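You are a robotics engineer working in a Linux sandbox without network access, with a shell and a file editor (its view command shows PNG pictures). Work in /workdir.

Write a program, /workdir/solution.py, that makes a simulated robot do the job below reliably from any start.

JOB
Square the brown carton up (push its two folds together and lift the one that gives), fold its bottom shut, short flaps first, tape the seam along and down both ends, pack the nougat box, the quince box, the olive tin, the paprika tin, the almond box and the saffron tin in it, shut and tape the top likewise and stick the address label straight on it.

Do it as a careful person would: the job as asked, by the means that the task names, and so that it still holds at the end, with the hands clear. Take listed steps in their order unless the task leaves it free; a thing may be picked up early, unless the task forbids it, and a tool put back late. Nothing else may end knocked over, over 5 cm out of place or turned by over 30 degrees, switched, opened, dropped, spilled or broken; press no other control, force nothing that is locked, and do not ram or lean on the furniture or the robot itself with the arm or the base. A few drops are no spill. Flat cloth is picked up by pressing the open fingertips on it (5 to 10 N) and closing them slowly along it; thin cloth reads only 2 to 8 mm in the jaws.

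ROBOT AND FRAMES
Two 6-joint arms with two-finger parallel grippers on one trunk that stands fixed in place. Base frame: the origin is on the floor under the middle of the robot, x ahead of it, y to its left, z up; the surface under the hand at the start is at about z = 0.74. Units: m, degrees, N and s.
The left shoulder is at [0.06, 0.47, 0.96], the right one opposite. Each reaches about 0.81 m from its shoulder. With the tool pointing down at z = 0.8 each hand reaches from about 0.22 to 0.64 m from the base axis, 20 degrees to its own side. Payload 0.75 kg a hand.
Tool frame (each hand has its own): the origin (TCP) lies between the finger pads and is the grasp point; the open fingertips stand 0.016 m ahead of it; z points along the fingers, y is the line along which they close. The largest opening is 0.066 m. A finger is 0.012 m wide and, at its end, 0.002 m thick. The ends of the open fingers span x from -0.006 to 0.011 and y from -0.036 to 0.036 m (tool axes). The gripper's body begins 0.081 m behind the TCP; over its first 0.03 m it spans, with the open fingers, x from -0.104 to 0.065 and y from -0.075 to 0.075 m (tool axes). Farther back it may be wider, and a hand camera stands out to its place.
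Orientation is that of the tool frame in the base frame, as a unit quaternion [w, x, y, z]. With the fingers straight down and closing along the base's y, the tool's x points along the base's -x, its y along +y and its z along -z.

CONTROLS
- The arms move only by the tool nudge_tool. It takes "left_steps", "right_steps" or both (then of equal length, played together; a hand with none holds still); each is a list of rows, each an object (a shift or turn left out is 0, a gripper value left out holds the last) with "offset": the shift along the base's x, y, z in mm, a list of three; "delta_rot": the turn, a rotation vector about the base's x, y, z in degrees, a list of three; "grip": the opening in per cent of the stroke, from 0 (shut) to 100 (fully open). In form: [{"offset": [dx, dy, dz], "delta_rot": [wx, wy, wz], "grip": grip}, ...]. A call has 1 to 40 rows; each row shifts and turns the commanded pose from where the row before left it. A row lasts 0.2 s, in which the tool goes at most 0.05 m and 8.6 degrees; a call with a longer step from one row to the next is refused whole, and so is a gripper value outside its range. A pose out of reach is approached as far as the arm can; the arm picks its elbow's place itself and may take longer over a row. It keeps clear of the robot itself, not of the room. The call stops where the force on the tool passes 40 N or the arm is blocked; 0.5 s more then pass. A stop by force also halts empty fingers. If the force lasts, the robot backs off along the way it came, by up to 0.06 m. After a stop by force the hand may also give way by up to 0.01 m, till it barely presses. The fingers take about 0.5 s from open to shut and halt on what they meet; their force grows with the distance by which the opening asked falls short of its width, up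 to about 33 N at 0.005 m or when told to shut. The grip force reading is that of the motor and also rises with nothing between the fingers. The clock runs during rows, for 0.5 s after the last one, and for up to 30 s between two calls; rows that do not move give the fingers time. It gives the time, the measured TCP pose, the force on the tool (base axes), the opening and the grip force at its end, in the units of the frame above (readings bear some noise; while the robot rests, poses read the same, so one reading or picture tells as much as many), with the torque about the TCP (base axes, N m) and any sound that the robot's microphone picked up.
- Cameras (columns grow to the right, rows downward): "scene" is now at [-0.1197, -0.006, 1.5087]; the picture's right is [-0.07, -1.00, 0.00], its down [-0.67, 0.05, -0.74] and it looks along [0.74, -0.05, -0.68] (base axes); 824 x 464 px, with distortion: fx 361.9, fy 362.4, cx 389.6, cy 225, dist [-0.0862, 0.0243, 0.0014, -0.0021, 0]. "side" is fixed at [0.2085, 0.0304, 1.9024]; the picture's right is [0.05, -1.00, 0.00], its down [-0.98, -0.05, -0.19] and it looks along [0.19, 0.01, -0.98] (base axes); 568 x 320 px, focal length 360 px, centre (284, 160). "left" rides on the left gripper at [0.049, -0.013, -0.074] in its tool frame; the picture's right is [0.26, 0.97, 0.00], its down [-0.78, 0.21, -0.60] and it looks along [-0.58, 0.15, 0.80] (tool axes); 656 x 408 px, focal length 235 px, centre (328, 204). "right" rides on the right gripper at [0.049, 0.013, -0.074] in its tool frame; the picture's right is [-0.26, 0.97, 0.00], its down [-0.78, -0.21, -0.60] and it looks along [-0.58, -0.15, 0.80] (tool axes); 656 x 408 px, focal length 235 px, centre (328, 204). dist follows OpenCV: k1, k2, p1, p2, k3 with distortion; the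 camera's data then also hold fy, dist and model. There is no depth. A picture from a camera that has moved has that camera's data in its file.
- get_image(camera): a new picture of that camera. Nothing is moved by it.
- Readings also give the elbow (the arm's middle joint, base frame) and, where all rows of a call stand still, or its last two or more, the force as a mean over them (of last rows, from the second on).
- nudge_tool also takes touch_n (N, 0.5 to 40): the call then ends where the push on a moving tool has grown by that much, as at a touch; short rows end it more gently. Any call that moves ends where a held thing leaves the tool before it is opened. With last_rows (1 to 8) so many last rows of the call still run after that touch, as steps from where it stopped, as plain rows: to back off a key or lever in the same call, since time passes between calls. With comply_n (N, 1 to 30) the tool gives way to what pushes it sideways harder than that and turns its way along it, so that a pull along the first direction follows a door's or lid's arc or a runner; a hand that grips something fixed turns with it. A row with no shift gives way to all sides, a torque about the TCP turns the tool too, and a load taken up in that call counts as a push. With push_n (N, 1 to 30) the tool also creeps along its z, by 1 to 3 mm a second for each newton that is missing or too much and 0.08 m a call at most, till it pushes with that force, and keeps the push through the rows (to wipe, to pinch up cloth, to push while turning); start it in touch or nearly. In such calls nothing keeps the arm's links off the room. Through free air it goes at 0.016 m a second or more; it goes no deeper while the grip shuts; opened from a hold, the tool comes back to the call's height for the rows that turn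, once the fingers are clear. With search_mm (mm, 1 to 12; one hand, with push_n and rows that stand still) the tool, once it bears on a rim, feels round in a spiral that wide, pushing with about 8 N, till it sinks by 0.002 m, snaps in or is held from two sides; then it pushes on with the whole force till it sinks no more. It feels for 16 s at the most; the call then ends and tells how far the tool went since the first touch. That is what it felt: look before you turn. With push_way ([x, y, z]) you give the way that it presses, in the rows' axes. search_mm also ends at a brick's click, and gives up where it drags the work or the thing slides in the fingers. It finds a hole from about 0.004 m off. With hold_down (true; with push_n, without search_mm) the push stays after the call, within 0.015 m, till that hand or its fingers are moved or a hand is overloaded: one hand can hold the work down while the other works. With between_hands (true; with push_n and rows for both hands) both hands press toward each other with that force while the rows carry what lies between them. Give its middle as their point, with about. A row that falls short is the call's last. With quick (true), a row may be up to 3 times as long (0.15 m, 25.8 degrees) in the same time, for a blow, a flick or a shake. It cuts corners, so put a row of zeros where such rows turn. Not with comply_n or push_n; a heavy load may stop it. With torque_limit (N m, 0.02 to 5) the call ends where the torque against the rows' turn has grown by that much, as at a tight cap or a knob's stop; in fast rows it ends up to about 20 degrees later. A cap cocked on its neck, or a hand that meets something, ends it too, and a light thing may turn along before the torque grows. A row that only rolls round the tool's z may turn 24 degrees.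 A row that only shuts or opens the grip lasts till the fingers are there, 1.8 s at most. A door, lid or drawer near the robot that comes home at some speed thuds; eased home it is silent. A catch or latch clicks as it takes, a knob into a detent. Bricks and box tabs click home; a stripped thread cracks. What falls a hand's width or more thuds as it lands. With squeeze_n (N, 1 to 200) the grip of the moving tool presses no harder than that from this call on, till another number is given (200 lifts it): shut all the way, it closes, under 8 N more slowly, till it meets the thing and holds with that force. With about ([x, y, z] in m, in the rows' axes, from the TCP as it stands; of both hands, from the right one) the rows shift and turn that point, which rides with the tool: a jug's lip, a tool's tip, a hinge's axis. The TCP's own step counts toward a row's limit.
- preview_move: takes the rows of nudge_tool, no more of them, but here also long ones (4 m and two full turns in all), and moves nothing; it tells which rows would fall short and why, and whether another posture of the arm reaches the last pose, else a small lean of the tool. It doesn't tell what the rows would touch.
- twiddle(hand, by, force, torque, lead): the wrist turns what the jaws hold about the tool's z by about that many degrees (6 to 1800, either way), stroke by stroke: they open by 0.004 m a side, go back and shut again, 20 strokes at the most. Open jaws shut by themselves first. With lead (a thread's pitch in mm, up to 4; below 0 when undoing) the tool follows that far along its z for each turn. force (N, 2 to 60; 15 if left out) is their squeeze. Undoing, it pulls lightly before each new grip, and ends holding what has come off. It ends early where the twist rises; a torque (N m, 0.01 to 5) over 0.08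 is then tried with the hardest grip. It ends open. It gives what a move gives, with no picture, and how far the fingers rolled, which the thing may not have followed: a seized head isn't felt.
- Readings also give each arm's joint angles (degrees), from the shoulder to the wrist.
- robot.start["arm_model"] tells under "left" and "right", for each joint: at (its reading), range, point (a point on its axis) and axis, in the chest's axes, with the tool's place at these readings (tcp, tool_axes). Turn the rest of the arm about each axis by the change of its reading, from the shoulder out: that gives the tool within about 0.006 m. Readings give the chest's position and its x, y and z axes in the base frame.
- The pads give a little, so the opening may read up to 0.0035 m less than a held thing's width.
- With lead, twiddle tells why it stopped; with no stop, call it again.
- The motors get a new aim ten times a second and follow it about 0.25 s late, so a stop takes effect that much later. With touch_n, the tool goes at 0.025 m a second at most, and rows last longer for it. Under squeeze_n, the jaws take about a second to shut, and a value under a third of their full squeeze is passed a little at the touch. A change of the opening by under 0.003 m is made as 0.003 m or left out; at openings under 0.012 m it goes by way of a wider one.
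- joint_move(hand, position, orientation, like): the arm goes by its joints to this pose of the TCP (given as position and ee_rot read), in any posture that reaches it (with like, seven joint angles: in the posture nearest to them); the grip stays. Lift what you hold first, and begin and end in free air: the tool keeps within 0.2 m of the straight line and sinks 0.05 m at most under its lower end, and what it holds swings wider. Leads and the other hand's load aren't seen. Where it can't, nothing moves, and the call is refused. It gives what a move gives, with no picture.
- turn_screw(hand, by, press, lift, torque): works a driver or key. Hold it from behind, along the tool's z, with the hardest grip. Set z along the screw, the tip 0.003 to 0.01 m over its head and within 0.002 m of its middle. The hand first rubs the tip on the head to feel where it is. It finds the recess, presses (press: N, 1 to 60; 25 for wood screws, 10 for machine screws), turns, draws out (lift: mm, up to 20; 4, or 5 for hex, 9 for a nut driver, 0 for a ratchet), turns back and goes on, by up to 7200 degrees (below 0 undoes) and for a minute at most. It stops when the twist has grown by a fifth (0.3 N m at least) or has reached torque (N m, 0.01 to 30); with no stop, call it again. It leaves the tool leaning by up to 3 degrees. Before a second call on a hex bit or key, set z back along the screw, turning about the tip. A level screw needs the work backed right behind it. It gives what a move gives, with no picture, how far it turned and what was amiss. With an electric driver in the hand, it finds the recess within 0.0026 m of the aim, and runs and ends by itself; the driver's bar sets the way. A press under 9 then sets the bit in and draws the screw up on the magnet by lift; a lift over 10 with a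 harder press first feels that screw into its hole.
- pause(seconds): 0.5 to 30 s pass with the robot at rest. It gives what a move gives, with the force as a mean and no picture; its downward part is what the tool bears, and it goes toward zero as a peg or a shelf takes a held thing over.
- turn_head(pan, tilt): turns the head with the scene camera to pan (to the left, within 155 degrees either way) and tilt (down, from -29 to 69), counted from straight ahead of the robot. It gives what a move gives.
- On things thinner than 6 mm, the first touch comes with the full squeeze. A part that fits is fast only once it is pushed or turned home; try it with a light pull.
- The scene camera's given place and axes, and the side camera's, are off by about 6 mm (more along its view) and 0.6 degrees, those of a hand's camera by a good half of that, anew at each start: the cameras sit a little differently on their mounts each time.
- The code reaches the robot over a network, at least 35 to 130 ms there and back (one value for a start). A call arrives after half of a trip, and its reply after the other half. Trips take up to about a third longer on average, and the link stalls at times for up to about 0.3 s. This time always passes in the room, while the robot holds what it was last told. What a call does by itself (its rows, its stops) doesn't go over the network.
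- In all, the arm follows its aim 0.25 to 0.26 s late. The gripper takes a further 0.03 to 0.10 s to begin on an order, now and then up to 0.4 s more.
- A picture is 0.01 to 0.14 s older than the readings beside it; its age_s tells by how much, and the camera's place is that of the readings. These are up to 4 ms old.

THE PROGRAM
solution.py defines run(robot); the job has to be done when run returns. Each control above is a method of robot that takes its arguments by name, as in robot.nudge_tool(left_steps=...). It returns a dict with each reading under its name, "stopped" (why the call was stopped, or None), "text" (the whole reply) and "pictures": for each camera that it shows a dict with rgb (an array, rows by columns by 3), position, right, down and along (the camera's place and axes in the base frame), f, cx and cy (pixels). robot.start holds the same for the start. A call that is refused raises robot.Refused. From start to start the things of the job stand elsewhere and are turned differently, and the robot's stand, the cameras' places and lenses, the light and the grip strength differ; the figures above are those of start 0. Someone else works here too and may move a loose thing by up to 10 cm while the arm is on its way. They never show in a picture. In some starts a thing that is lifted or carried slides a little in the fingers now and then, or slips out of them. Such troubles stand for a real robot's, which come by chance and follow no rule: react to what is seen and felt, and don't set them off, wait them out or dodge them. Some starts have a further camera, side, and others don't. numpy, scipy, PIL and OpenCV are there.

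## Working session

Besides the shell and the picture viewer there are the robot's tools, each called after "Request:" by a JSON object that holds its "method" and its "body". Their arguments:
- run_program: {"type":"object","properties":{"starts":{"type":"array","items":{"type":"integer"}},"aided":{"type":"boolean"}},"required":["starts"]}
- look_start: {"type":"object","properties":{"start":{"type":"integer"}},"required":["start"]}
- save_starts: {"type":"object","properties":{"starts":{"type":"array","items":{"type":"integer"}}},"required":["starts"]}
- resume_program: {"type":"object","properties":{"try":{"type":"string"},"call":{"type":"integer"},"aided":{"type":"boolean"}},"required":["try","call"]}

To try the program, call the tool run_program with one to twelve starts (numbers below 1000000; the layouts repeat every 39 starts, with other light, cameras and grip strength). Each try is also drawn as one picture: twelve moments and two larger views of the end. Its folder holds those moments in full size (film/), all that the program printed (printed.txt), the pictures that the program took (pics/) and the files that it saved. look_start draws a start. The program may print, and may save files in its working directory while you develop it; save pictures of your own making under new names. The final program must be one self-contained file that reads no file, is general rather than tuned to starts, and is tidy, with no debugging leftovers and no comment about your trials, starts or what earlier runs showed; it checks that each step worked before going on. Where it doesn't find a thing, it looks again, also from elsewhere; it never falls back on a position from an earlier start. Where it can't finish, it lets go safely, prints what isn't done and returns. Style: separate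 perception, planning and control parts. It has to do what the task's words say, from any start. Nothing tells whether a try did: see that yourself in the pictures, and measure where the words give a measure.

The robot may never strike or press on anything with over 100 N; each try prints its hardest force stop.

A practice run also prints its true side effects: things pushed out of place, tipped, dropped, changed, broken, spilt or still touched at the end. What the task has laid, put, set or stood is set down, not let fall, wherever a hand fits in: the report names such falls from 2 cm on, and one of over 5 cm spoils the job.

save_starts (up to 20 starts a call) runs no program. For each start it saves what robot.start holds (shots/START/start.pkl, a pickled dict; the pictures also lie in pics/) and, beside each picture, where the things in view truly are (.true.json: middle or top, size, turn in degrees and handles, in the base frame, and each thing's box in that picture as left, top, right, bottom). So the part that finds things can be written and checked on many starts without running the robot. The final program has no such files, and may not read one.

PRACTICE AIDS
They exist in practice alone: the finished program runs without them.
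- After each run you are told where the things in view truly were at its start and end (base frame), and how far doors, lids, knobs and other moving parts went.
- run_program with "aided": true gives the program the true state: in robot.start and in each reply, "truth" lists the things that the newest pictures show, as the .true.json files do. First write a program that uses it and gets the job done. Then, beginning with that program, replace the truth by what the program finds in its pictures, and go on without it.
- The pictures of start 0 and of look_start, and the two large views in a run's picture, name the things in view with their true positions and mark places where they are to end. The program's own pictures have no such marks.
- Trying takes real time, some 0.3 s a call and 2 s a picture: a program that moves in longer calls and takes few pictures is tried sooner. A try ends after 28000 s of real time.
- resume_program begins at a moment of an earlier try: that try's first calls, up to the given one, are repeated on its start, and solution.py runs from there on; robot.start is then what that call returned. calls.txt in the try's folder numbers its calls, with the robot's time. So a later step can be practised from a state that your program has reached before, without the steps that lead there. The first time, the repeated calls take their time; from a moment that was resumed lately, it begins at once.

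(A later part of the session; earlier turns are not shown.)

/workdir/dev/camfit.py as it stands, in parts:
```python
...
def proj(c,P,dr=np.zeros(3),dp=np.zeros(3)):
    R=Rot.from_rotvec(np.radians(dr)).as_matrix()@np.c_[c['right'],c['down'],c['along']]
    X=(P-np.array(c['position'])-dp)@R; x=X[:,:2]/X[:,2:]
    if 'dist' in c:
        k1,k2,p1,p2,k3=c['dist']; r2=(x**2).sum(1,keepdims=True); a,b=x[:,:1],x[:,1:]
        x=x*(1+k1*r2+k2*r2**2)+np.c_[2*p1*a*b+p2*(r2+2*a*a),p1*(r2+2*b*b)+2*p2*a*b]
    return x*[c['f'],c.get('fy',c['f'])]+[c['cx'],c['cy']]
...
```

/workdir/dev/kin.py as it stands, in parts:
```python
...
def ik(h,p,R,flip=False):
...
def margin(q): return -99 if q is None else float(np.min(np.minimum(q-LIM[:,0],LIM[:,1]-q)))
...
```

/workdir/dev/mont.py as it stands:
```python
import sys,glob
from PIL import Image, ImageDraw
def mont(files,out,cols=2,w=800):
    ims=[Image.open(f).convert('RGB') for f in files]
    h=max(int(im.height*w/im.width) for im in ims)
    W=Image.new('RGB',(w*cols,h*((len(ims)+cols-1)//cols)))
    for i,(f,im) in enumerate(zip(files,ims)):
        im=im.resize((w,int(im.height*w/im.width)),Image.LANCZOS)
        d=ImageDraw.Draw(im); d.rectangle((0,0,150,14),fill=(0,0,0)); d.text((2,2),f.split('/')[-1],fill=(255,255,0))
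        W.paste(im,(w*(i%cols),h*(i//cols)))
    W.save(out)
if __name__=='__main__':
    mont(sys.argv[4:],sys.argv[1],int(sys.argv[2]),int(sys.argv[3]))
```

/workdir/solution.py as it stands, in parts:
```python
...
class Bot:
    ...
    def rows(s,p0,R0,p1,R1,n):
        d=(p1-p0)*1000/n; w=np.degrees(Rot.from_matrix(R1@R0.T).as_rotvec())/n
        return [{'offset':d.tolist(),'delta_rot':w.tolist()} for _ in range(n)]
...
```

View /workdir/tmp/a.png

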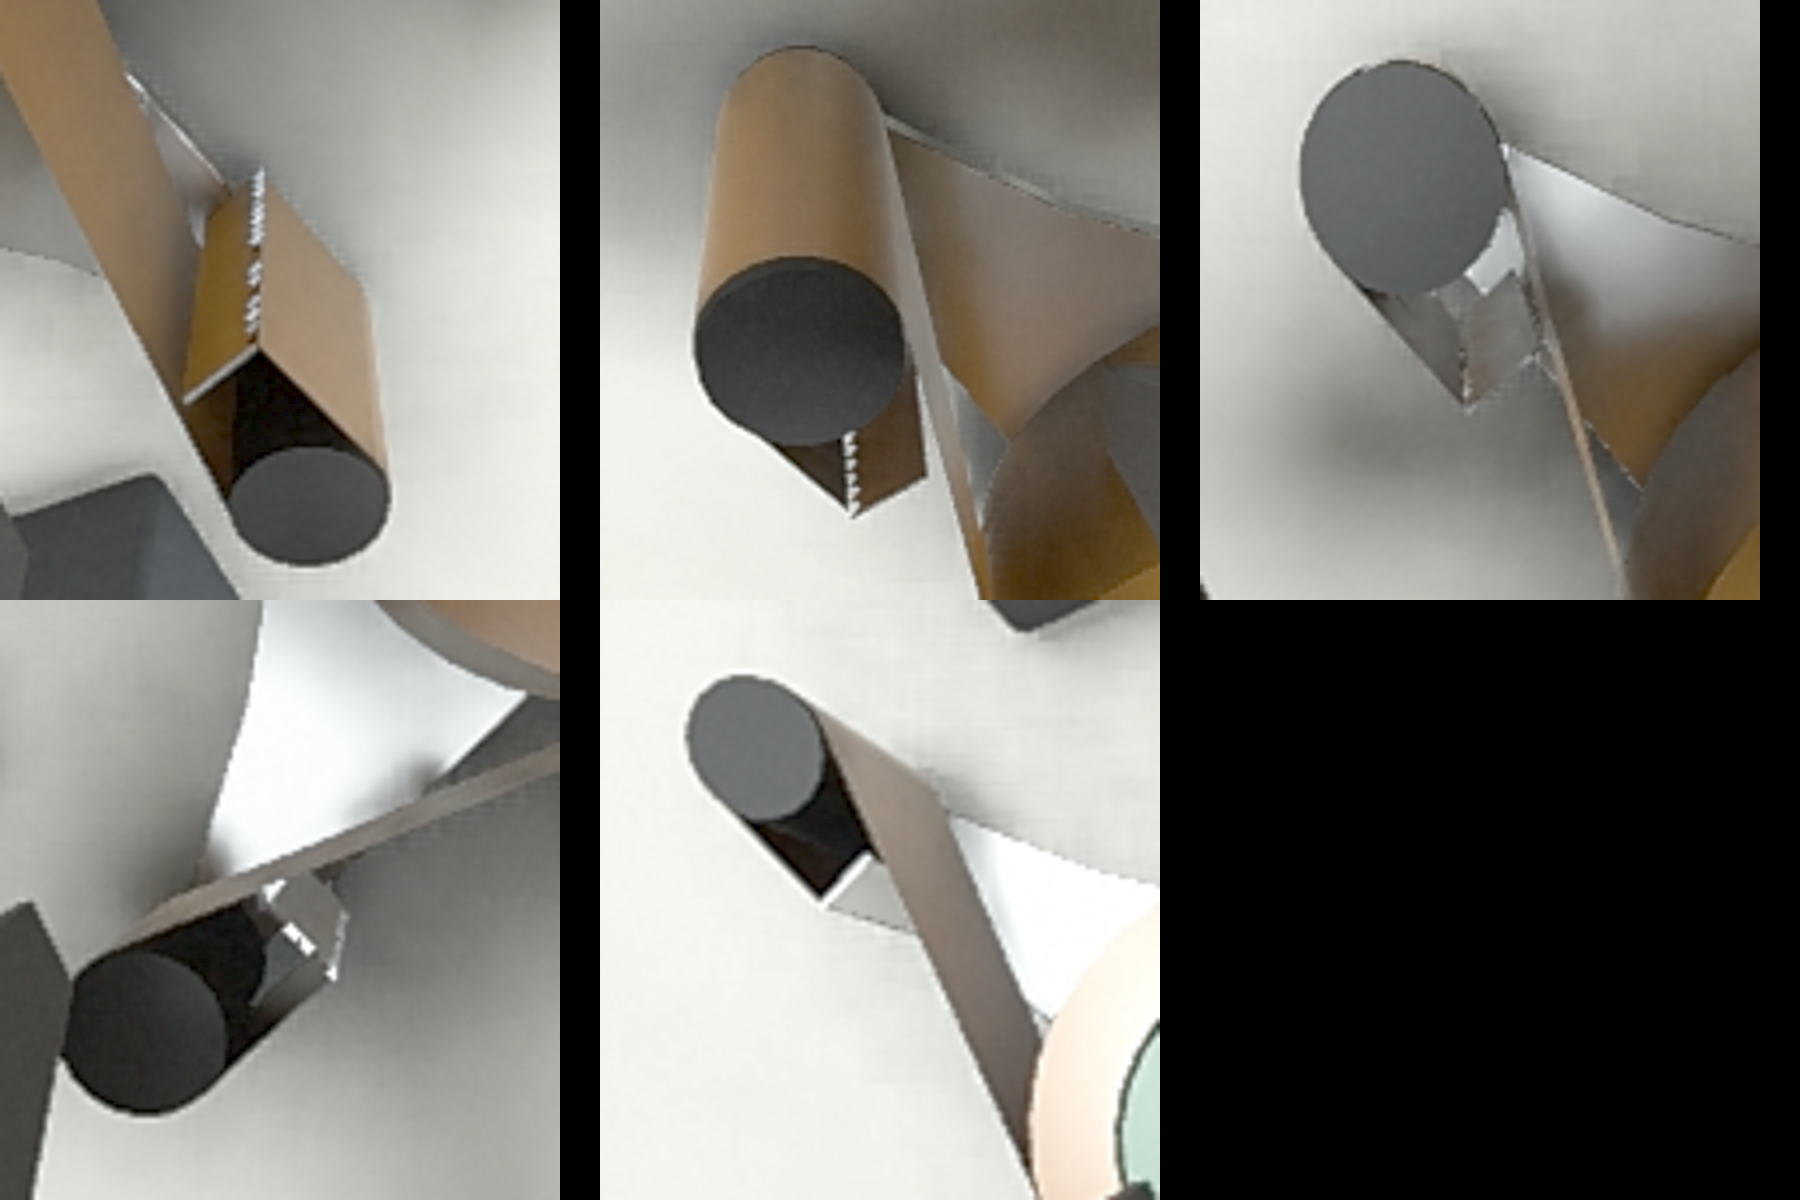

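```bash
cd /workdir; cat > dev/lib1.py <<'E'
import numpy as np, time, json, pickle
from scipy.spatial.transform import Rotation as Rot, Slerp
from PIL import Image
np.set_printoptions(precision=4, suppress=True, linewidth=200)
X,Y,Z=np.eye(3)
def unit(v):
    v=np.asarray(v,float); return v/np.linalg.norm(v)
def q2R(q): return Rot.from_quat([q[1],q[2],q[3],q[0]]).as_matrix()
def R2q(R):
    x,y,z,w=Rot.from_matrix(R).as_quat(); return [float(w),float(x),float(y),float(z)]
def rot(axis,deg): return Rot.from_rotvec(unit(axis)*np.radians(deg)).as_matrix()
def rv(R): return np.degrees(Rot.from_matrix(R).as_rotvec())
def vr(w): return Rot.from_rotvec(np.radians(w)).as_matrix()
def cosd(a): return np.cos(np.radians(a))
def sind(a): return np.sin(np.radians(a))
def frame(z,y=None,x=None):
    z=unit(z)
    if y is not None:
        y=np.asarray(y,float); y=unit(y-z*(y@z)); x=np.cross(y,z)
    else:
        x=np.asarray(x,float); x=unit(x-z*(x@z)); y=np.cross(z,x)
    return np.c_[x,y,z]
DOWN=frame([0,0,-1],y=[0,1,0])
HANDS=('left','right')
class Bot:
    def __init__(s,robot):
        s.r=robot; s.last=robot.start; s.cmd={}; s.T={}
        for h in HANDS: s.cmd[h]=s.pose(h)
        s.upd(robot.start)
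    def upd(s,r):
        if 'left_position' in r: s.last=r
        for t in r.get('truth') or []: s.T[t['name']]=t
        return r
    def pose(s,h): return np.array(s.last[h+'_position']),q2R(s.last[h+'_ee_rot'])
    def F(s,h): return np.array(s.last[h+'_ft_force'])
    def go(s,left=None,right=None,step=0.04,turn=8,grip=None,hold=0,quiet=False,**kw):
        P={h:(v if isinstance(v,list) else [v]) for h,v in (('left',left),('right',right)) if v is not None}
        n=max(len(v) for v in P.values()); rows={h:[] for h in P}; cur=dict(s.cmd); track={h:[] for h in P}
        for h in P:
            for p,R in P[h]:
                q=ik(h,np.array(p,float),R if R is not None else cur[h][1])
                if margin(q)<0: print('!! ik',h,p,q); break
        for i in range(n):
            tg={h:P[h][min(i,len(P[h])-1)] for h in P}
            tg={h:(np.array(p,float),cur[h][1] if R is None else R) for h,(p,R) in tg.items()}
            k=max(int(max(1,np.ceil(np.linalg.norm(tg[h][0]-cur[h][0])/step-1e-6),np.ceil(np.linalg.norm(rv(tg[h][1]@cur[h][1].T))/turn-1e-6))) for h in P)
            for h in P:
                d=(tg[h][0]-cur[h][0])/k; w=rv(tg[h][1]@cur[h][1].T)/k
                for j in range(k):
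                    rows[h].append({'offset':(d*1000).tolist(),'delta_rot':w.tolist()}); track[h].append((cur[h][0]+d*(j+1),vr(w*(j+1))@cur[h][1]))
                cur[h]=tg[h]
        for h in P:
            for j in range(hold): rows[h].append({}); track[h].append(cur[h])
            g=grip.get(h) if isinstance(grip,dict) else grip
            if g is not None: rows[h][0]['grip']=g
        N=len(next(iter(rows.values())))
        for a in range(0,N,40):
            r=s.upd(s.r.nudge_tool(**{h+'_steps':rows[h][a:a+40] for h in P},**kw))
            for h in P: s.cmd[h]=track[h][min(a+40,N)-1]
            if r['stopped']:
                for h in P: s.cmd[h]=s.pose(h)
                break
        if not quiet:
            for h in P:
                p,R=s.pose(h)
                print(f"t{r['time_s']} {h} at",p,'err',((p-cur[h][0])*1000).round(1),rv(R@cur[h][1].T).round(1),'F',r[h+'_ft_force'],'M',r[h+'_ft_torque'],'w',r[h+'_gripper_width'],r['stopped'] or '',r.get('sound',''))
        return r
    def rel(s,h,d,**kw): return s.go(**{h:(s.cmd[h][0]+np.array(d),s.cmd[h][1])},**kw)
    def grip(s,h,g,**kw):
        r=s.upd(s.r.nudge_tool(**{h+'_steps':[{'grip':g}]},**kw)); print('grip',h,g,r[h+'_gripper_width'],r[h+'_grip_force'],r['stopped']); return r
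    def pic(s,*cams):
        out=[]
        for c in cams:
            r=s.upd(s.r.get_image(camera=c)); out.append(r['pictures'][c])
        return out
    def state(s,*cams):
        s.T={}; s.pic(*(cams or ('side',)))
        c=s.T.get('brown carton'); 
        print('   carton',c and (c['centre'],c['yaw'],c['tilt']),{n[13:]:t['now'] for n,t in s.T.items() if 'now' in t})
E
cat > dev/mk.sh <<'E'
#!/bin/bash
cd /workdir; (sed '/^if __name__/,$d' dev/kin.py; cat dev/lib1.py; cat "$@") > solution.py
E
chmod +x dev/mk.sh; cat > tmp/e.py <<'E'
def tip(p,R): return (np.array(p)-R[:,2]*0.016,R)
def run(robot):
    b=Bot(robot); c=b.T['brown carton']; C=np.array(c['centre']); u=np.array([cosd(c['yaw']),sind(c['yaw']),0]); v=np.cross(Z,u)
    C[2]=0.74
    RL=frame(-Z*cosd(30)+u*sind(30),x=-u); RR=frame(-Z*cosd(20)-u*sind(20),x=u)
    L0=C-u*0.13; R0=C+u*0.265
    b.go(left=tip(L0+Z*0.08,RL),right=tip(R0+Z*0.1,RR))
    b.go(left=tip(L0+Z*0.02,RL),right=tip(R0+Z*0.02,RR))
    b.pic('left','right')
    b.rel('left',[0,0,-0.04],touch_n=4); print(b.last['text'])
    b.rel('right',[0,0,-0.04],touch_n=4)
    b.state('side','scene','left','right')
    b.rel('left',u*0.018,step=0.01)
    b.rel('right',-u*0.02,step=0.01); b.state()
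    b.rel('right',-u*0.01,step=0.01); b.state()
    b.rel('right',-u*0.005,step=0.01); b.state('side','left','right')
    p0=b.cmd['right'][0]
    for th in (10,20,40,60,80,90):
        b.go(right=(p0+0.14*(Z*sind(th)+u*(cosd(th)-1)),RR),step=0.01); b.state('side','scene')
    b.rel('right',u*0.05+Z*0.03,step=0.01); b.state('side','scene')
    robot.pause(seconds=5); b.state()
E
dev/mk.sh tmp/e.py
```

```text
(no output)
```

Request:
{"method": "run_program", "body": {"starts": [11], "aided": true}}

```text
start 11: the program ran to its end; ended at 29 s after 42 calls; force stops 0; side effects: none; picture: runs/005_start11/film.png
truly, at the start (base frame, m): brown carton middle [0.439, 0.079, 0.742], turned -80.0 degrees; nougat box middle [0.552, 0.312, 0.762], turned -96.0 degrees; brown carton inside top [0.398, 0.071, 0.813], turned -80.0 degrees; quince box middle [0.479, 0.373, 0.767], turned -96.0 degrees; olive tin middle [0.467, 0.269, 0.765], turned -96.0 degrees; paprika tin middle [0.4, 0.392, 0.77], turned -96.0 degrees; almond box middle [0.388, 0.278, 0.768], turned -96.0 degrees; saffron tin middle [0.33, 0.342, 0.762], turned -96.0 degrees; address label middle [0.473, -0.434, 0.815], turned -95.0 degrees; brown carton back bottom flap middle [0.382, -0.074, 0.751], turned to 0.0 degrees (shut 90.0, open 0.0); brown carton back wall middle [0.464, -0.059, 0.751], turned to 178.0 degrees (shut 90.0, open 0.0); brown carton front bottom flap middle [0.357, 0.064, 0.742], turned to 0.0 degrees (shut 90.0, open 0.0); brown carton left bottom flap middle [0.354, 0.099, 0.748], turned to 0.0 degrees (shut 90.0, open 0.0); brown carton left wall middle [0.433, 0.113, 0.748], turned to 2.0 degrees (shut 90.0, open 0.0); goods board middle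 [0.453, 0.323, 0.745], turned -96.0 degrees; brown carton back top flap middle [0.547, -0.044, 0.751], turned to 0.0 degrees (shut 90.0, open 0.0)
truly, at the end (base frame, m): brown carton middle [0.439, 0.079, 0.742], turned -80.0 degrees; nougat box middle [0.552, 0.312, 0.762], turned -96.0 degrees; brown carton inside top [0.398, 0.071, 0.813], turned -80.0 degrees; quince box middle [0.479, 0.373, 0.767], turned -96.0 degrees; olive tin middle [0.467, 0.269, 0.765], turned -96.0 degrees; paprika tin middle [0.4, 0.392, 0.77], turned -96.0 degrees; almond box middle [0.388, 0.278, 0.768], turned -96.0 degrees; saffron tin middle [0.33, 0.342, 0.762], turned -96.0 degrees; address label middle [0.473, -0.434, 0.815], turned -95.0 degrees; brown carton left wall middle [0.433, 0.113, 0.748], turned to 2.0 degrees (shut 90.0, open 0.0); brown carton left top flap middle [0.512, 0.128, 0.748], turned to 0.0 degrees (shut 90.0, open 0.0); brown carton left bottom flap middle [0.354, 0.099, 0.748], turned to 0.0 degrees (shut 90.0, open 0.0); goods board middle [0.453, 0.323, 0.745], turned -96.0 degrees; brown carton front top flap middle [0.522, 0.094, 0.742], turned to 0.0 degrees (shut 90.0, open 0.0); brown carton front bottom flap middle [0.357, 0.064, 0.742], turned to 0.0 degrees (shut 90.0, open 0.0); brown carton back wall middle [0.464, -0.059, 0.751], turned to 178.0 degrees (shut 90.0, open 0.0)
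truly, parts that move: brown carton back bottom flap turns from 90 (shut) to 0 (open) degrees: 0 at the start, 0 to 0 on the way, 0 at the end; brown carton back wall turns from 90 (shut) to 0 (open) degrees: 178 at the start, 178 to 178 on the way, 178 at the end; brown carton front bottom flap turns from 90 (shut) to 0 (open) degrees: 0 at the start, 0 to 0 on the way, 0 at the end; brown carton left bottom flap turns from 90 (shut) to 0 (open) degrees: 0 at the start, 0 to 0 on the way, 0 at the end; brown carton left wall turns from 90 (shut) to 0 (open) degrees: 2 at the start, 2 to 2 on the way, 2 at the end; brown carton back top flap turns from 90 (shut) to 0 (open) degrees: 0 at the start, 0 to 0 on the way, 0 at the end; brown carton left top flap turns from 90 (shut) to 0 (open) degrees: 0 at the start, 0 to 0 on the way, 0 at the end; brown carton right bottom flap turns from 90 (shut) to 0 (open) degrees: -0 at the start, -0 to -0 on the way, -0 at the end
: 2.0, 'back wall': 178.0, 'right bottom flap': -0.0, 'right top flap': -0.0, 'left top flap': 0.0, 'back bottom flap': 0.0, 'right wall': 2.0}
t12.4 right at [ 0.4747 -0.1489  0.8044] err [ -3.1  -5.5 -12.7] [-1.1  1.2 -0.2] F [1.0, 0.0, -1.7] M [0.02, -0.03, 0.06] w 0.0659  
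   carton ([0.439, 0.079, 0.742], -80.0, 0) {'right wall': 2.0, 'left wall': 2.0, 'back wall': 178.0, 'right bottom flap': -0.0, 'right top flap': -0.0, 'left top flap': 0.0}
t13.8 right at [ 0.4738 -0.1424  0.8275] err [ -2.9  -5.2 -13.2] [-1.5  1.4  0.2] F [-0.1, 0.0, -2.1] M [0.06, -0.02, 0.02] w 0.0659  
   carton ([0.439, 0.079, 0.742], -80.0, 0) {'right wall': 2.0, 'left wall': 2.0, 'back wall': 178.0, 'left top flap': 0.0, 'right bottom flap': -0.0, 'right top flap': -0.0}
t15.6 right at [ 0.4713 -0.1179  0.868 ] err [ -1.1  -4.6 -14.8] [-1.6  1.4  0.2] F [-0.6, -0.1, -1.6] M [0.02, -0.02, 0.01] w 0.0659  
   carton ([0.439, 0.079, 0.742], -80.0, 0) {'left wall': 2.0, 'left top flap': 0.0, 'right wall': 2.0, 'left bottom flap': 0.0, 'back wall': 178.0, 'right bottom flap': -0.0}
t17.5 right at [ 0.4676 -0.0796  0.9136] err [ 1.6 -3.  -0.4] [-0.8  0.   0.3] F [-4.3, -4.5, -0.2] M [0.01, -0.01, 0.03] w 0.0659  
   carton ([0.439, 0.079, 0.742], -80.0, 0) {'left wall': 2.0, 'left top flap': 0.0, 'left bottom flap': 0.0, 'front top flap': 0.0, 'front bottom flap': 0.0, 'back wall': 178.0}
t19.3 right at [ 0.4601 -0.0344  0.93  ] err [ 2.1 -2.8 -0.7] [-1.  -0.   0.3] F [-5.3, -5.4, -1.4] M [0.05, 0.01, 0.03] w 0.0659  
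   carton ([0.439, 0.079, 0.742], -80.0, 0) {'left wall': 2.0, 'left top flap': 0.0, 'left bottom flap': 0.0, 'front top flap': 0.0, 'front bottom flap': 0.0, 'back wall': 178.0}
t20.8 right at [ 0.4577 -0.0105  0.9316] err [ 3.9 -2.8 -1.2] [-1.   0.   0.2] F [-5.8, -4.9, -1.4] M [0.02, 0.0, 0.04] w 0.0659  
   carton ([0.439, 0.079, 0.742], -80.0, 0) {'left wall': 2.0, 'left top flap': 0.0, 'left bottom flap': 0.0, 'front top flap': 0.0, 'front bottom flap': 0.0, 'back wall': 178.0}
t22.8 right at [ 0.4657 -0.0543  0.9499] err [  3.2   2.6 -12.9] [-1.7  0.6  0.1] F [5.4, 4.5, 0.3] M [-0.03, 0.01, -0.06] w 0.0659  
   carton ([0.439, 0.079, 0.742], -80.0, 0) {'left wall': 2.0, 'left top flap': 0.0, 'left bottom flap': 0.0, 'front top flap': 0.0, 'front bottom flap': 0.0, 'back wall': 178.0}
   carton ([0.439, 0.079, 0.742], -80.0, 0) {'left wall': 2.0, 'left top flap': 0.0, 'left bottom flap': 0.0, 'front top flap': 0.0, 'front bottom flap': 0.0, 'back wall': 178.0}
```

```bash
cd /workdir; head -45 runs/005_start11/printed.txt | cut -c1-260; python3 dev/mont.py tmp/a.png 2 800 $(ls runs/005_start11/pics/*.png | sed -n 7,10p)
```

```text
t3.2 left at [0.409  0.2176 0.8342] err [-6.   2.7  0.3] [-0.2  1.3 -0.7] F [-2.9, 0.6, 1.0] M [-0.01, -0.03, 0.02] w 0.0659  
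t3.2 right at [ 0.4796 -0.1908  0.8581] err [-6.4 -3.4  3.1] [-0.4  2.5  0. ] F [-3.6, -2.3, 1.0] M [-0.06, -0.01, -0.03] w 0.0659  
t4.2 left at [0.4142 0.2139 0.7831] err [-0.8 -1.   9.2] [-1.2  0.3 -0.8] F [-2.8, -0.5, 9.0] M [0.16, -0.25, 0.02] w 0.0654  
t4.2 right at [ 0.4833 -0.1813  0.793 ] err [-2.7  6.1 18. ] [1.  1.6 0.2] F [0.3, 2.6, 10.5] M [-0.23, 0.36, -0.09] w 0.0659  
t5.5 left at [0.4144 0.2126 0.7817] err [-0.6 -2.3 47.8] [-1.4  0.  -1.2] F [0.0, -1.0, 2.0] M [0.1, -0.22, -0.11] w 0.0659 stopped in row 1 (left hand): the force on the tool changed by as much as was asked; the commanded pose now lies on the row's line, as f
time_s: 5.5
left_position: [0.4144, 0.2126, 0.7817]
left_ee_rot: [0.204, 0.626, 0.731, -0.178]
left_ft_force: [0.0, -1.0, 2.0]
left_ft_torque: [0.1, -0.22, -0.11]
left_gripper_width: 0.0659
left_grip_force: 0.1
left_joint angles: [24.5, 28.6, 0.0, 115.3, 57.9, 31.1, -106.3]
left_elbow: [0.238, 0.389, 1.1949]
right_position: [0.4832, -0.181, 0.7925]
right_ee_rot: [-0.11, 0.752, -0.632, -0.151]
right_ft_force: [-0.6, -0.9, 2.4]
right_ft_torque: [-0.08, 0.05, -0.02]
right_gripper_width: 0.0659
right_grip_force: 0.1
right_joint angles: [26.3, 41.4, 0.0, 82.6, 26.3, 54.3, -88.9]
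right_elbow: [0.278, -0.362, 1.146]
left joints allow a turn about the tool's z of: [70.0, -280.0]
chest position: [-0.0003, -0.0002, 0.96]
chest axes: [[1.0, 0.0, 0.0001], [0.0, 1.0, 0.0001], [-0.0001, -0.0001, 1.0]]
head pan, tilt: [-3.7, 47.8]
stopped in row 1 (left hand): the force on the tool changed by as much as was asked; the commanded pose now lies on the row's line, as far along as the tool got
t6.8 right at [ 0.4842 -0.18    0.7928] err [-1.8  7.4 57.8] [1.7 1.6 0.2] F [0.2, 0.2, 1.9] M [0.0, 0.05, 0.04] w 0.0658 stopped in row 1 (right hand): the force on the tool changed by as much as was asked; the commanded pose now lies on the row's line, as fa
   carton ([0.439, 0.079, 0.742], -80.0, 0) {'left wall': 2.0, 'right bottom flap': -0.0, 'right top flap': -0.0, 'back wall': 178.0, 'left top flap': 0.0}
t8.2 left at [0.4159 0.1982 0.7828] err [-1.6  3.3  1.1] [0.1 0.1 0.1] F [-3.0, 1.3, 0.1] M [-0.02, 0.03, -0.04] w 0.0659  
t9.2 right at [ 0.4792 -0.163   0.7952] err [-1.5 -2.7  2.4] [-0.2 -0.1  0.1] F [-3.9, -2.2, 1.2] M [0.03, 0.0, -0.02] w 0.0659  
   carton ([0.439, 0.079, 0.742], -80.0, 0) {'left wall': 2.0, 'back wall': 178.0, 'right bottom flap': -0.0, 'right top flap': -0.0, 'left top flap': 0.0, 'left bottom flap': 0.0}
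t10.1 right at [ 0.478  -0.1528  0.795 ] err [-1.  -2.3  2.2] [-0.5 -0.1  0.1] F [-4.3, -2.1, 0.2] M [0.04, -0.04, -0.01] w 0.0659  
   carton ([0.439, 0.079, 0.742], -80.0, 0) {'left wall': 2.0, 'back wall': 178.0, 'right bottom flap': -0.0, 'right top flap': -0.0, 'left top flap': 0.0, 'left bottom flap': 0.0}
t11.0 right at [ 0.478  -0.1489  0.7947] err [-0.1 -3.4  1.9] [-0.5 -0.  -0.1] F [-3.9, -2.3, 0.9] M [0.04, -0.03, -0.01] w 0.0659  
   carton ([0.439, 0.079, 0.742], -80.0, 0) {'left wall': 2.0, 'back wall': 178.0, 'right bottom flap': -0.0, 'right top flap': -0.0, 'left top flap': 0.0, 'back bottom flap': 0.0, 'right wall': 2.0}
t12.4 right at [ 0.4747 -0.1489  0.8044] err [ -3.1  -5.5 -12.7] [-1.1  1.2 -0.2] F [1.0, 0.0, -1.7] M [0.02, -0.03, 0.06] w 0.0659  
   carton ([0.439, 0.079, 0.742], -80.0, 0) {'right wall': 2.0, 'left wall': 2.0, 'back wall': 178.0, 'right bottom flap': -0.0, 'right top flap': -0.0, 'left top flap': 0.0}
t13.8 right at [ 0.4738 -0.1424  0.8275] err [ -2.9  -5.2 -13.2] [-1.5  1.4  0.2] F [-0.1, 0.0, -2.1] M [0.06, -0.02, 0.02] w 0.0659  
   carton ([0.439, 0.079, 0.742], -80.0, 0) {'right wall': 2.0, 'left wall': 2.0, 'back wall': 178.0, 'left top flap': 0.0, 'right bottom flap': -0.0, 'right top flap': -0.0}
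t15.6 right at [ 0.4713 -0.1179  0.868 ] err [ -1.1  -4.6 -14.8] [-1.6  1.4  0.2] F [-0.6, -0.1, -1.6] M [0.02, -0.02, 0.01] w 0.0659  
   carton ([0.439, 0.079, 0.742], -80.0, 0) {'left wall': 2.0, 'left top flap': 0.0, 'right wall': 2.0, 'left bottom flap': 0.0, 'back wall': 178.0, 'right bottom flap': -0.0}
t17.5 right at [ 0.4676 -0.0796  0.9136] err [ 1.6 -3.  -0.4] [-0.8  0.   0.3] F [-4.3, -4.5, -0.2] M [0.01, -0.01, 0.03] w 0.0659  
   carton ([0.439, 0.079, 0.742], -80.0, 0) {'left wall': 2.0, 'left top flap': 0.0, 'left bottom flap': 0.0, 'front top flap': 0.0, 'front bottom flap': 0.0, 'back wall': 178.0}
t19.3 right at [ 0.4601 -0.0344  0.93  ] err [ 2.1 -2.8 -0.7] [-1.  -0.   0.3] F [-5.3, -5.4, -1.4] M [0.05, 0.01, 0.03] w 0.0659  
```

View /workdir/tmp/a.png

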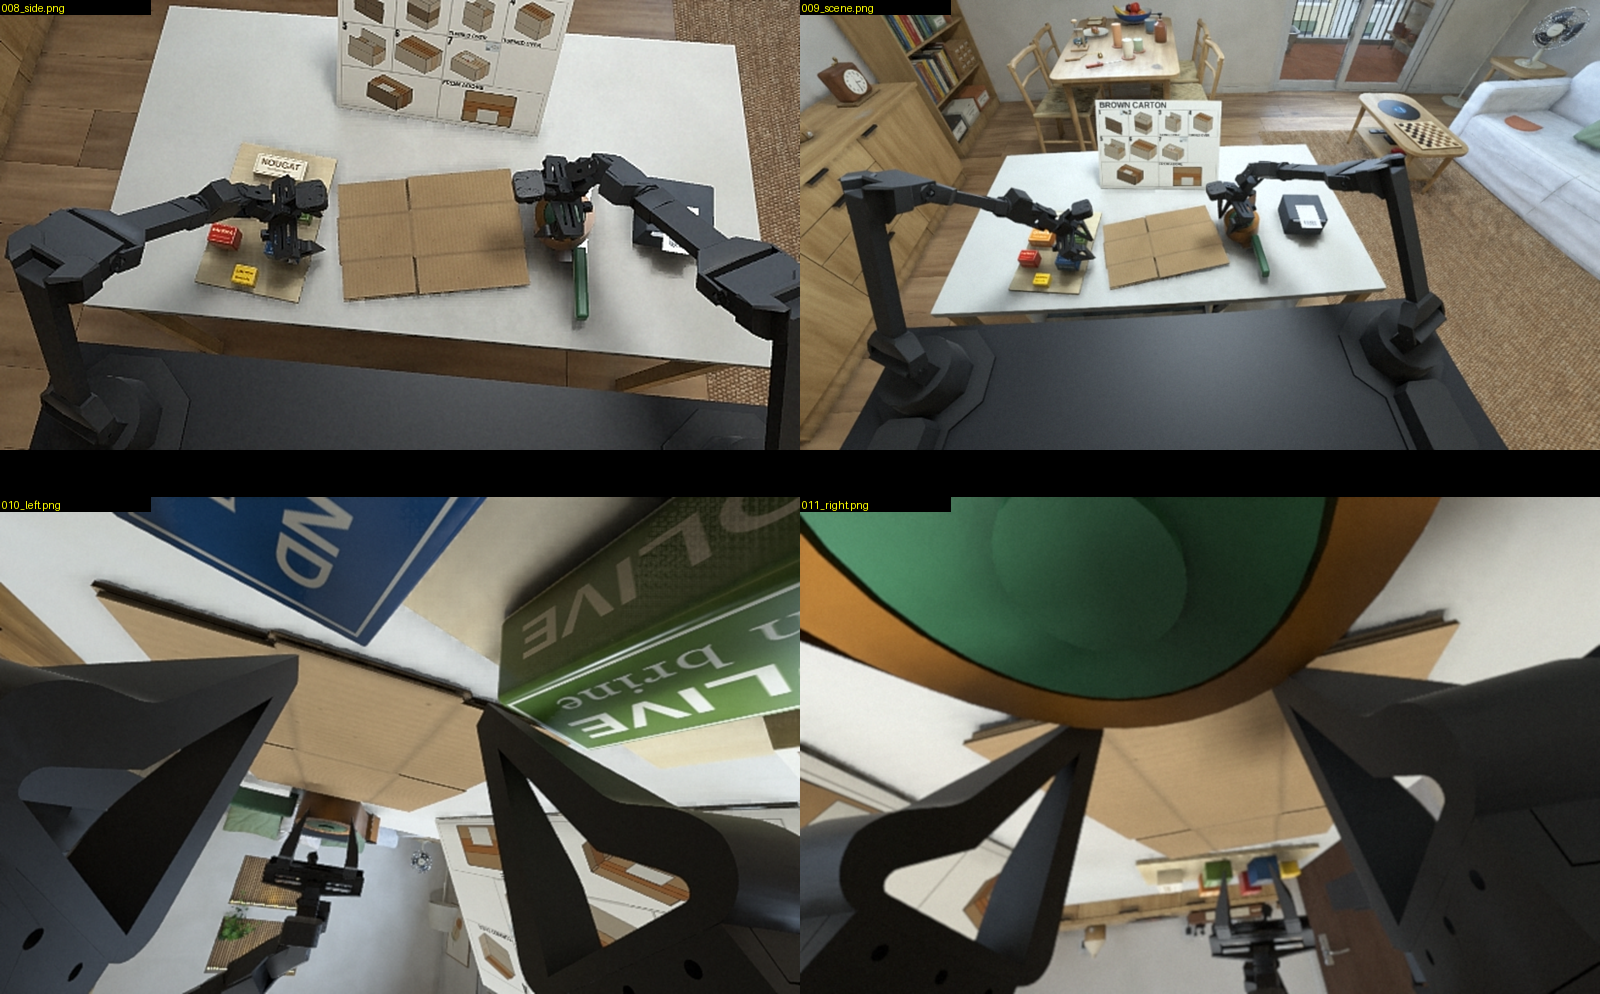

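```bash
cd /workdir; cat > dev/top.py <<'E'
import numpy as np, json, cv2, sys
sys.path.insert(0,'/workdir/dev')
from camfit import proj
from PIL import Image
def top(png,z=0.74,res=0.003,xr=(0.1,0.9),yr=(-0.7,0.7)):
    c=json.load(open(png[:-4]+'.json')); im=np.array(Image.open(png).convert('RGB'))
    xs=np.arange(xr[1],xr[0],-res); ys=np.arange(yr[1],yr[0],-res)
    P=np.stack(np.meshgrid(xs,ys,indexing='ij'),-1).reshape(-1,2); P=np.c_[P,np.full(len(P),z)]
    u=proj(c,P).reshape(len(xs),len(ys),2).astype(np.float32)
    o=cv2.remap(im,u[...,0]-.5,u[...,1]-.5,cv2.INTER_LINEAR)
    for x in np.arange(0.2,0.9,0.1):
        for y in np.arange(-0.6,0.7,0.1): cv2.circle(o,(int((yr[1]-y)/res),int((xr[1]-x)/res)),2 if abs(y)<1e-6 or abs(x-0.4)<1e-6 else 1,(255,0,255),-1)
    return o
if __name__=='__main__':
    for k in range(2):
        ims=[top(f'/workdir/shots/{s}/pics/000_side.png',res=0.0032) for s in range(20*k,min(39,20*k+20))]
        for i,im in enumerate(ims): cv2.putText(im,str(20*k+i),(5,20),0,0.7,(255,255,0),2)
        while len(ims)<20: ims.append(ims[0]*0)
        Image.fromarray(np.vstack([np.hstack(ims[i:i+4]) for i in range(0,20,4)])).save(f'/workdir/tmp/m{k}.png')
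E
python3 dev/top.py
```

```text
(no output)
```

View /workdir/tmp/m0.png

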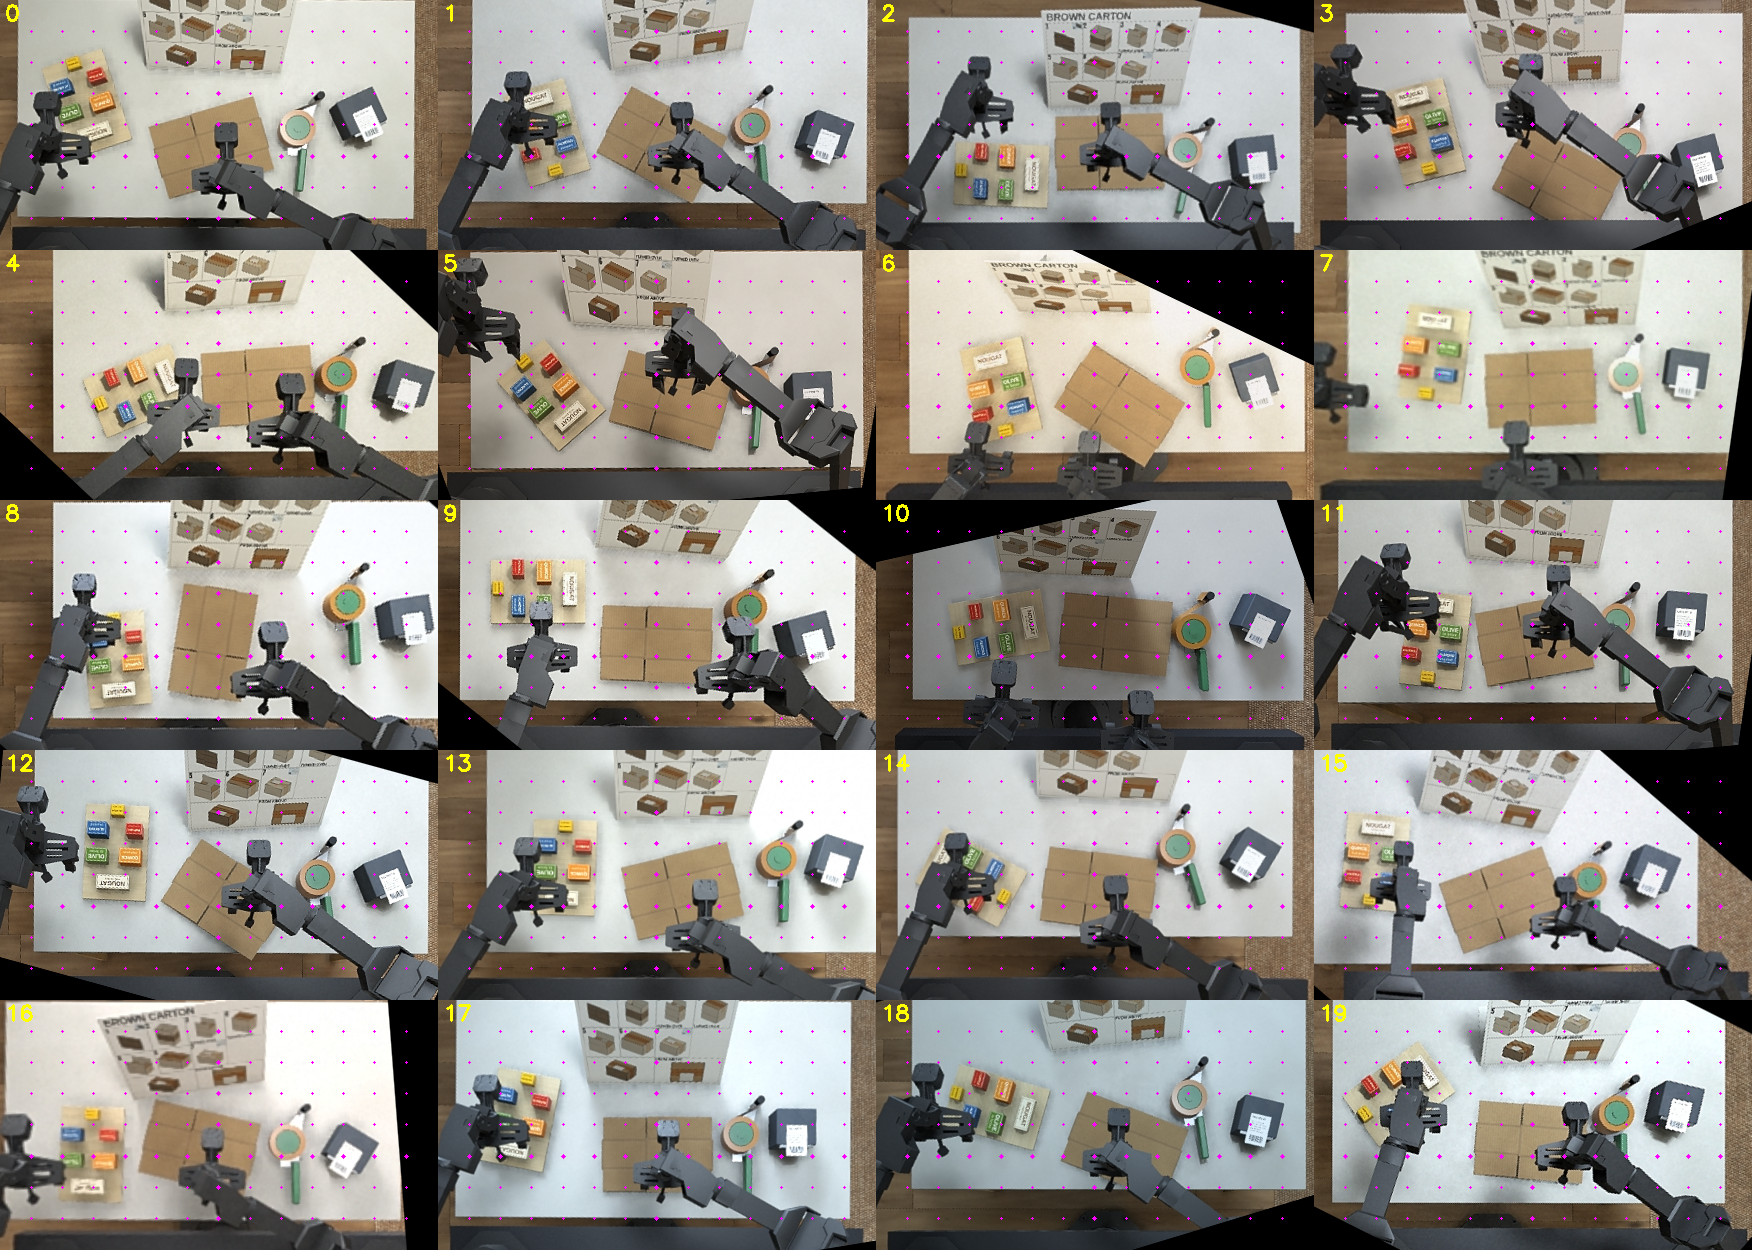

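View /workdir/tmp/m1.png

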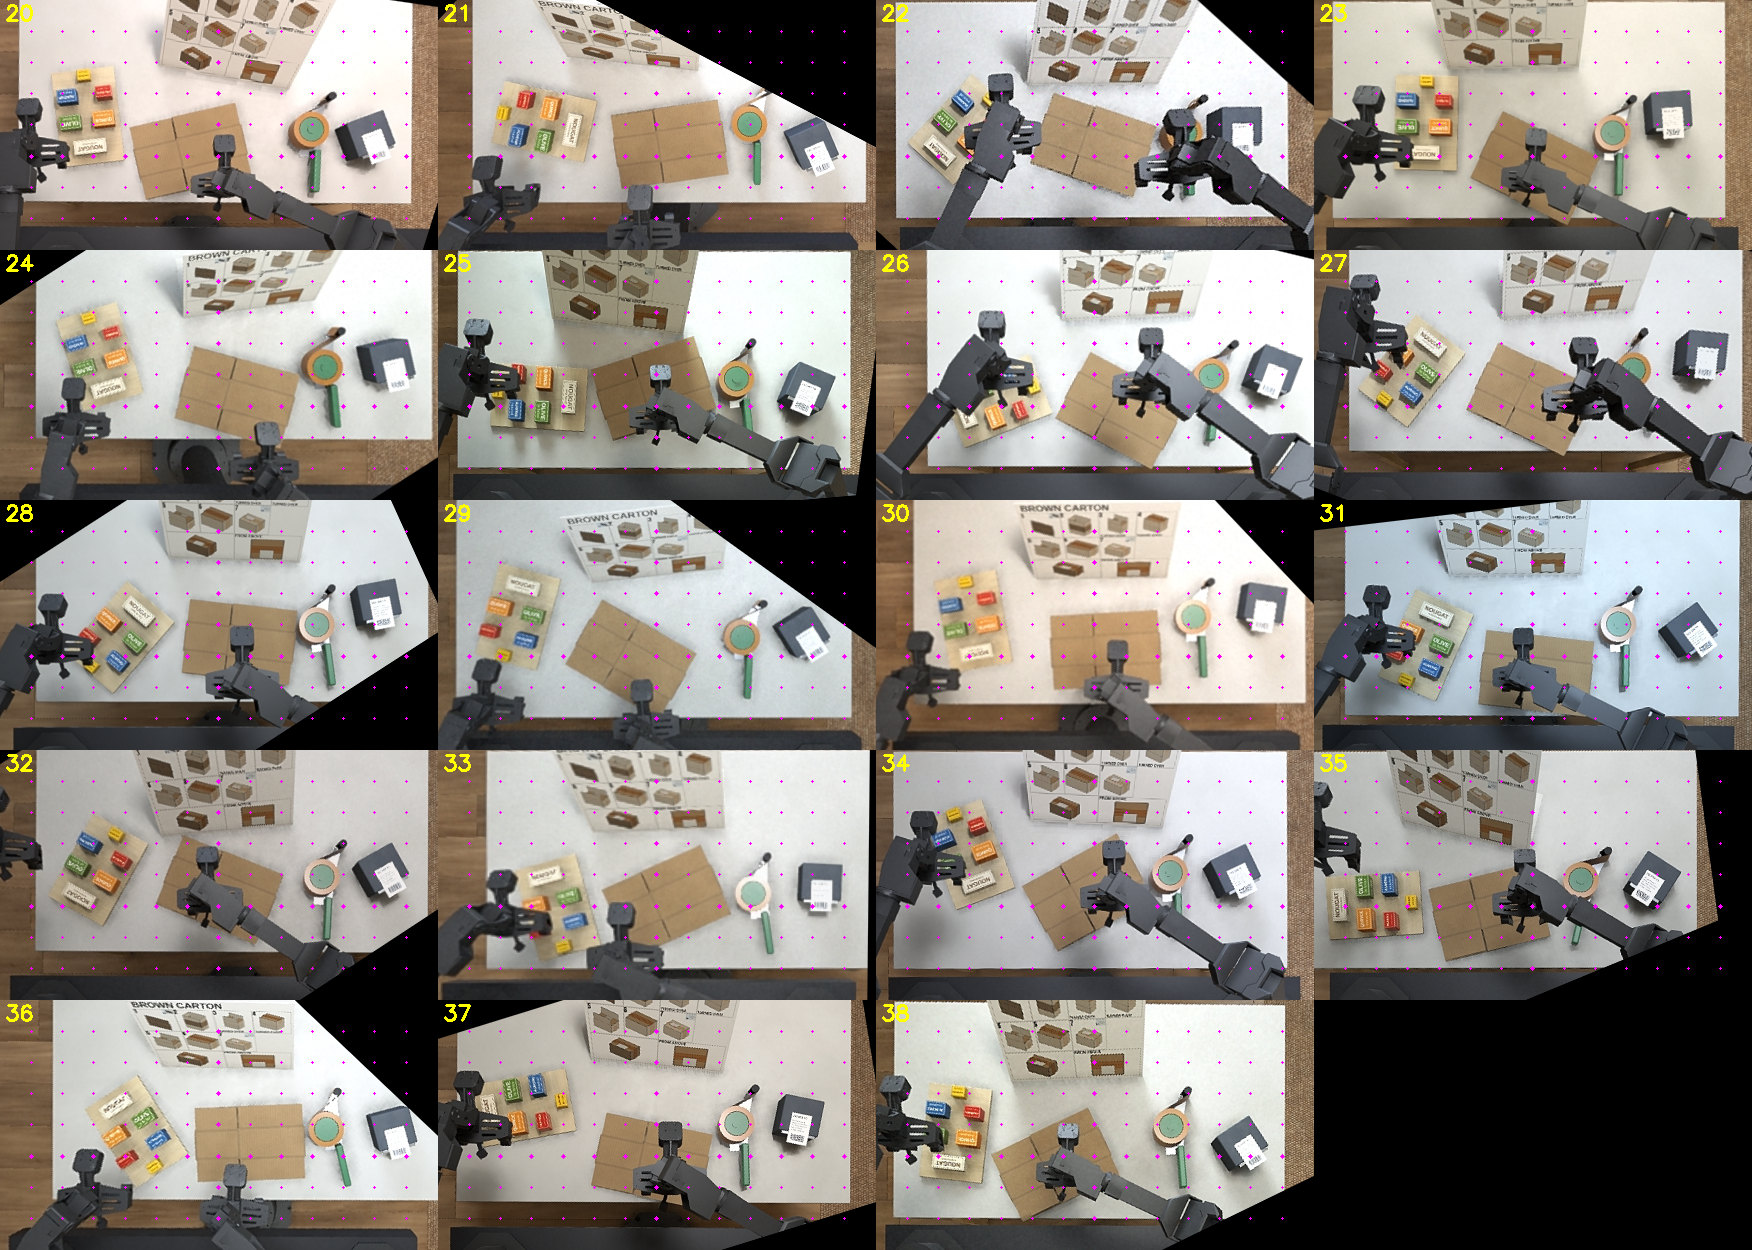

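```bash
cd /workdir; cat > tmp/e.py <<'E'
def tip(p,R): return (np.array(p)-R[:,2]*0.016,R)
def run(robot):
    b=Bot(robot); c=b.T['brown carton']; C=np.array(c['centre']); u=np.array([cosd(c['yaw']),sind(c['yaw']),0]); v=np.cross(Z,u)
    C[2]=0.74
    M=C+u*0.07
    R=frame(-Z*cosd(25)+unit([0.35,0.47,0])*sind(25),y=Y)
    R=frame(-Z*cosd(25)+X*sind(25),y=Y)
    b.go(right=tip(M+Z*0.04,R))
    b.rel('right',[0,0,-0.04],touch_n=4); b.rel('right',[0,0,-0.003])
    b.rel('right',[-0.02,0.08,0],step=0.015); b.state()
    b.rel('right',[0,0,0.1]); b.state('side','right','left')
    c=b.T['brown carton']; C=np.array(c['centre']); u=np.array([cosd(c['yaw']),sind(c['yaw']),0]); v=np.cross(Z,u)
    C[2]=0.74
    RL=frame(-Z*cosd(25)+u*sind(25),x=-u); RR=frame(-Z*cosd(20)-u*sind(20),x=u)
    L0=C-u*0.125; R0=C+u*0.265
    b.go(left=tip(L0+Z*0.08,RL),right=tip(R0+Z*0.1,RR))
    b.go(left=tip(L0+Z*0.02,RL),right=tip(R0+Z*0.02,RR))
    b.rel('left',[0,0,-0.04],touch_n=4)
    b.rel('right',[0,0,-0.04],touch_n=4)
    b.state('side','scene','left','right')
    b.rel('left',u*0.018,step=0.01)
    b.rel('right',-u*0.02,step=0.01); b.state()
    b.rel('right',-u*0.01,step=0.01); b.state()
    b.rel('right',-u*0.008,step=0.01); b.state('side','left','right')
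    p0=b.cmd['right'][0]
    for th in (10,20,40,60,80,90):
        b.go(right=(p0+0.14*(Z*sind(th)+u*(cosd(th)-1)),RR),step=0.01); b.state('side','scene')
    b.rel('right',u*0.05+Z*0.03,step=0.01); b.state('side','scene')
    robot.pause(seconds=5); b.state()
E
sed -i "s/r\['stopped'\] or ''/(r['stopped'] or '')[:60]/" dev/lib1.py; dev/mk.sh tmp/e.py
```

```text
(no output)
```

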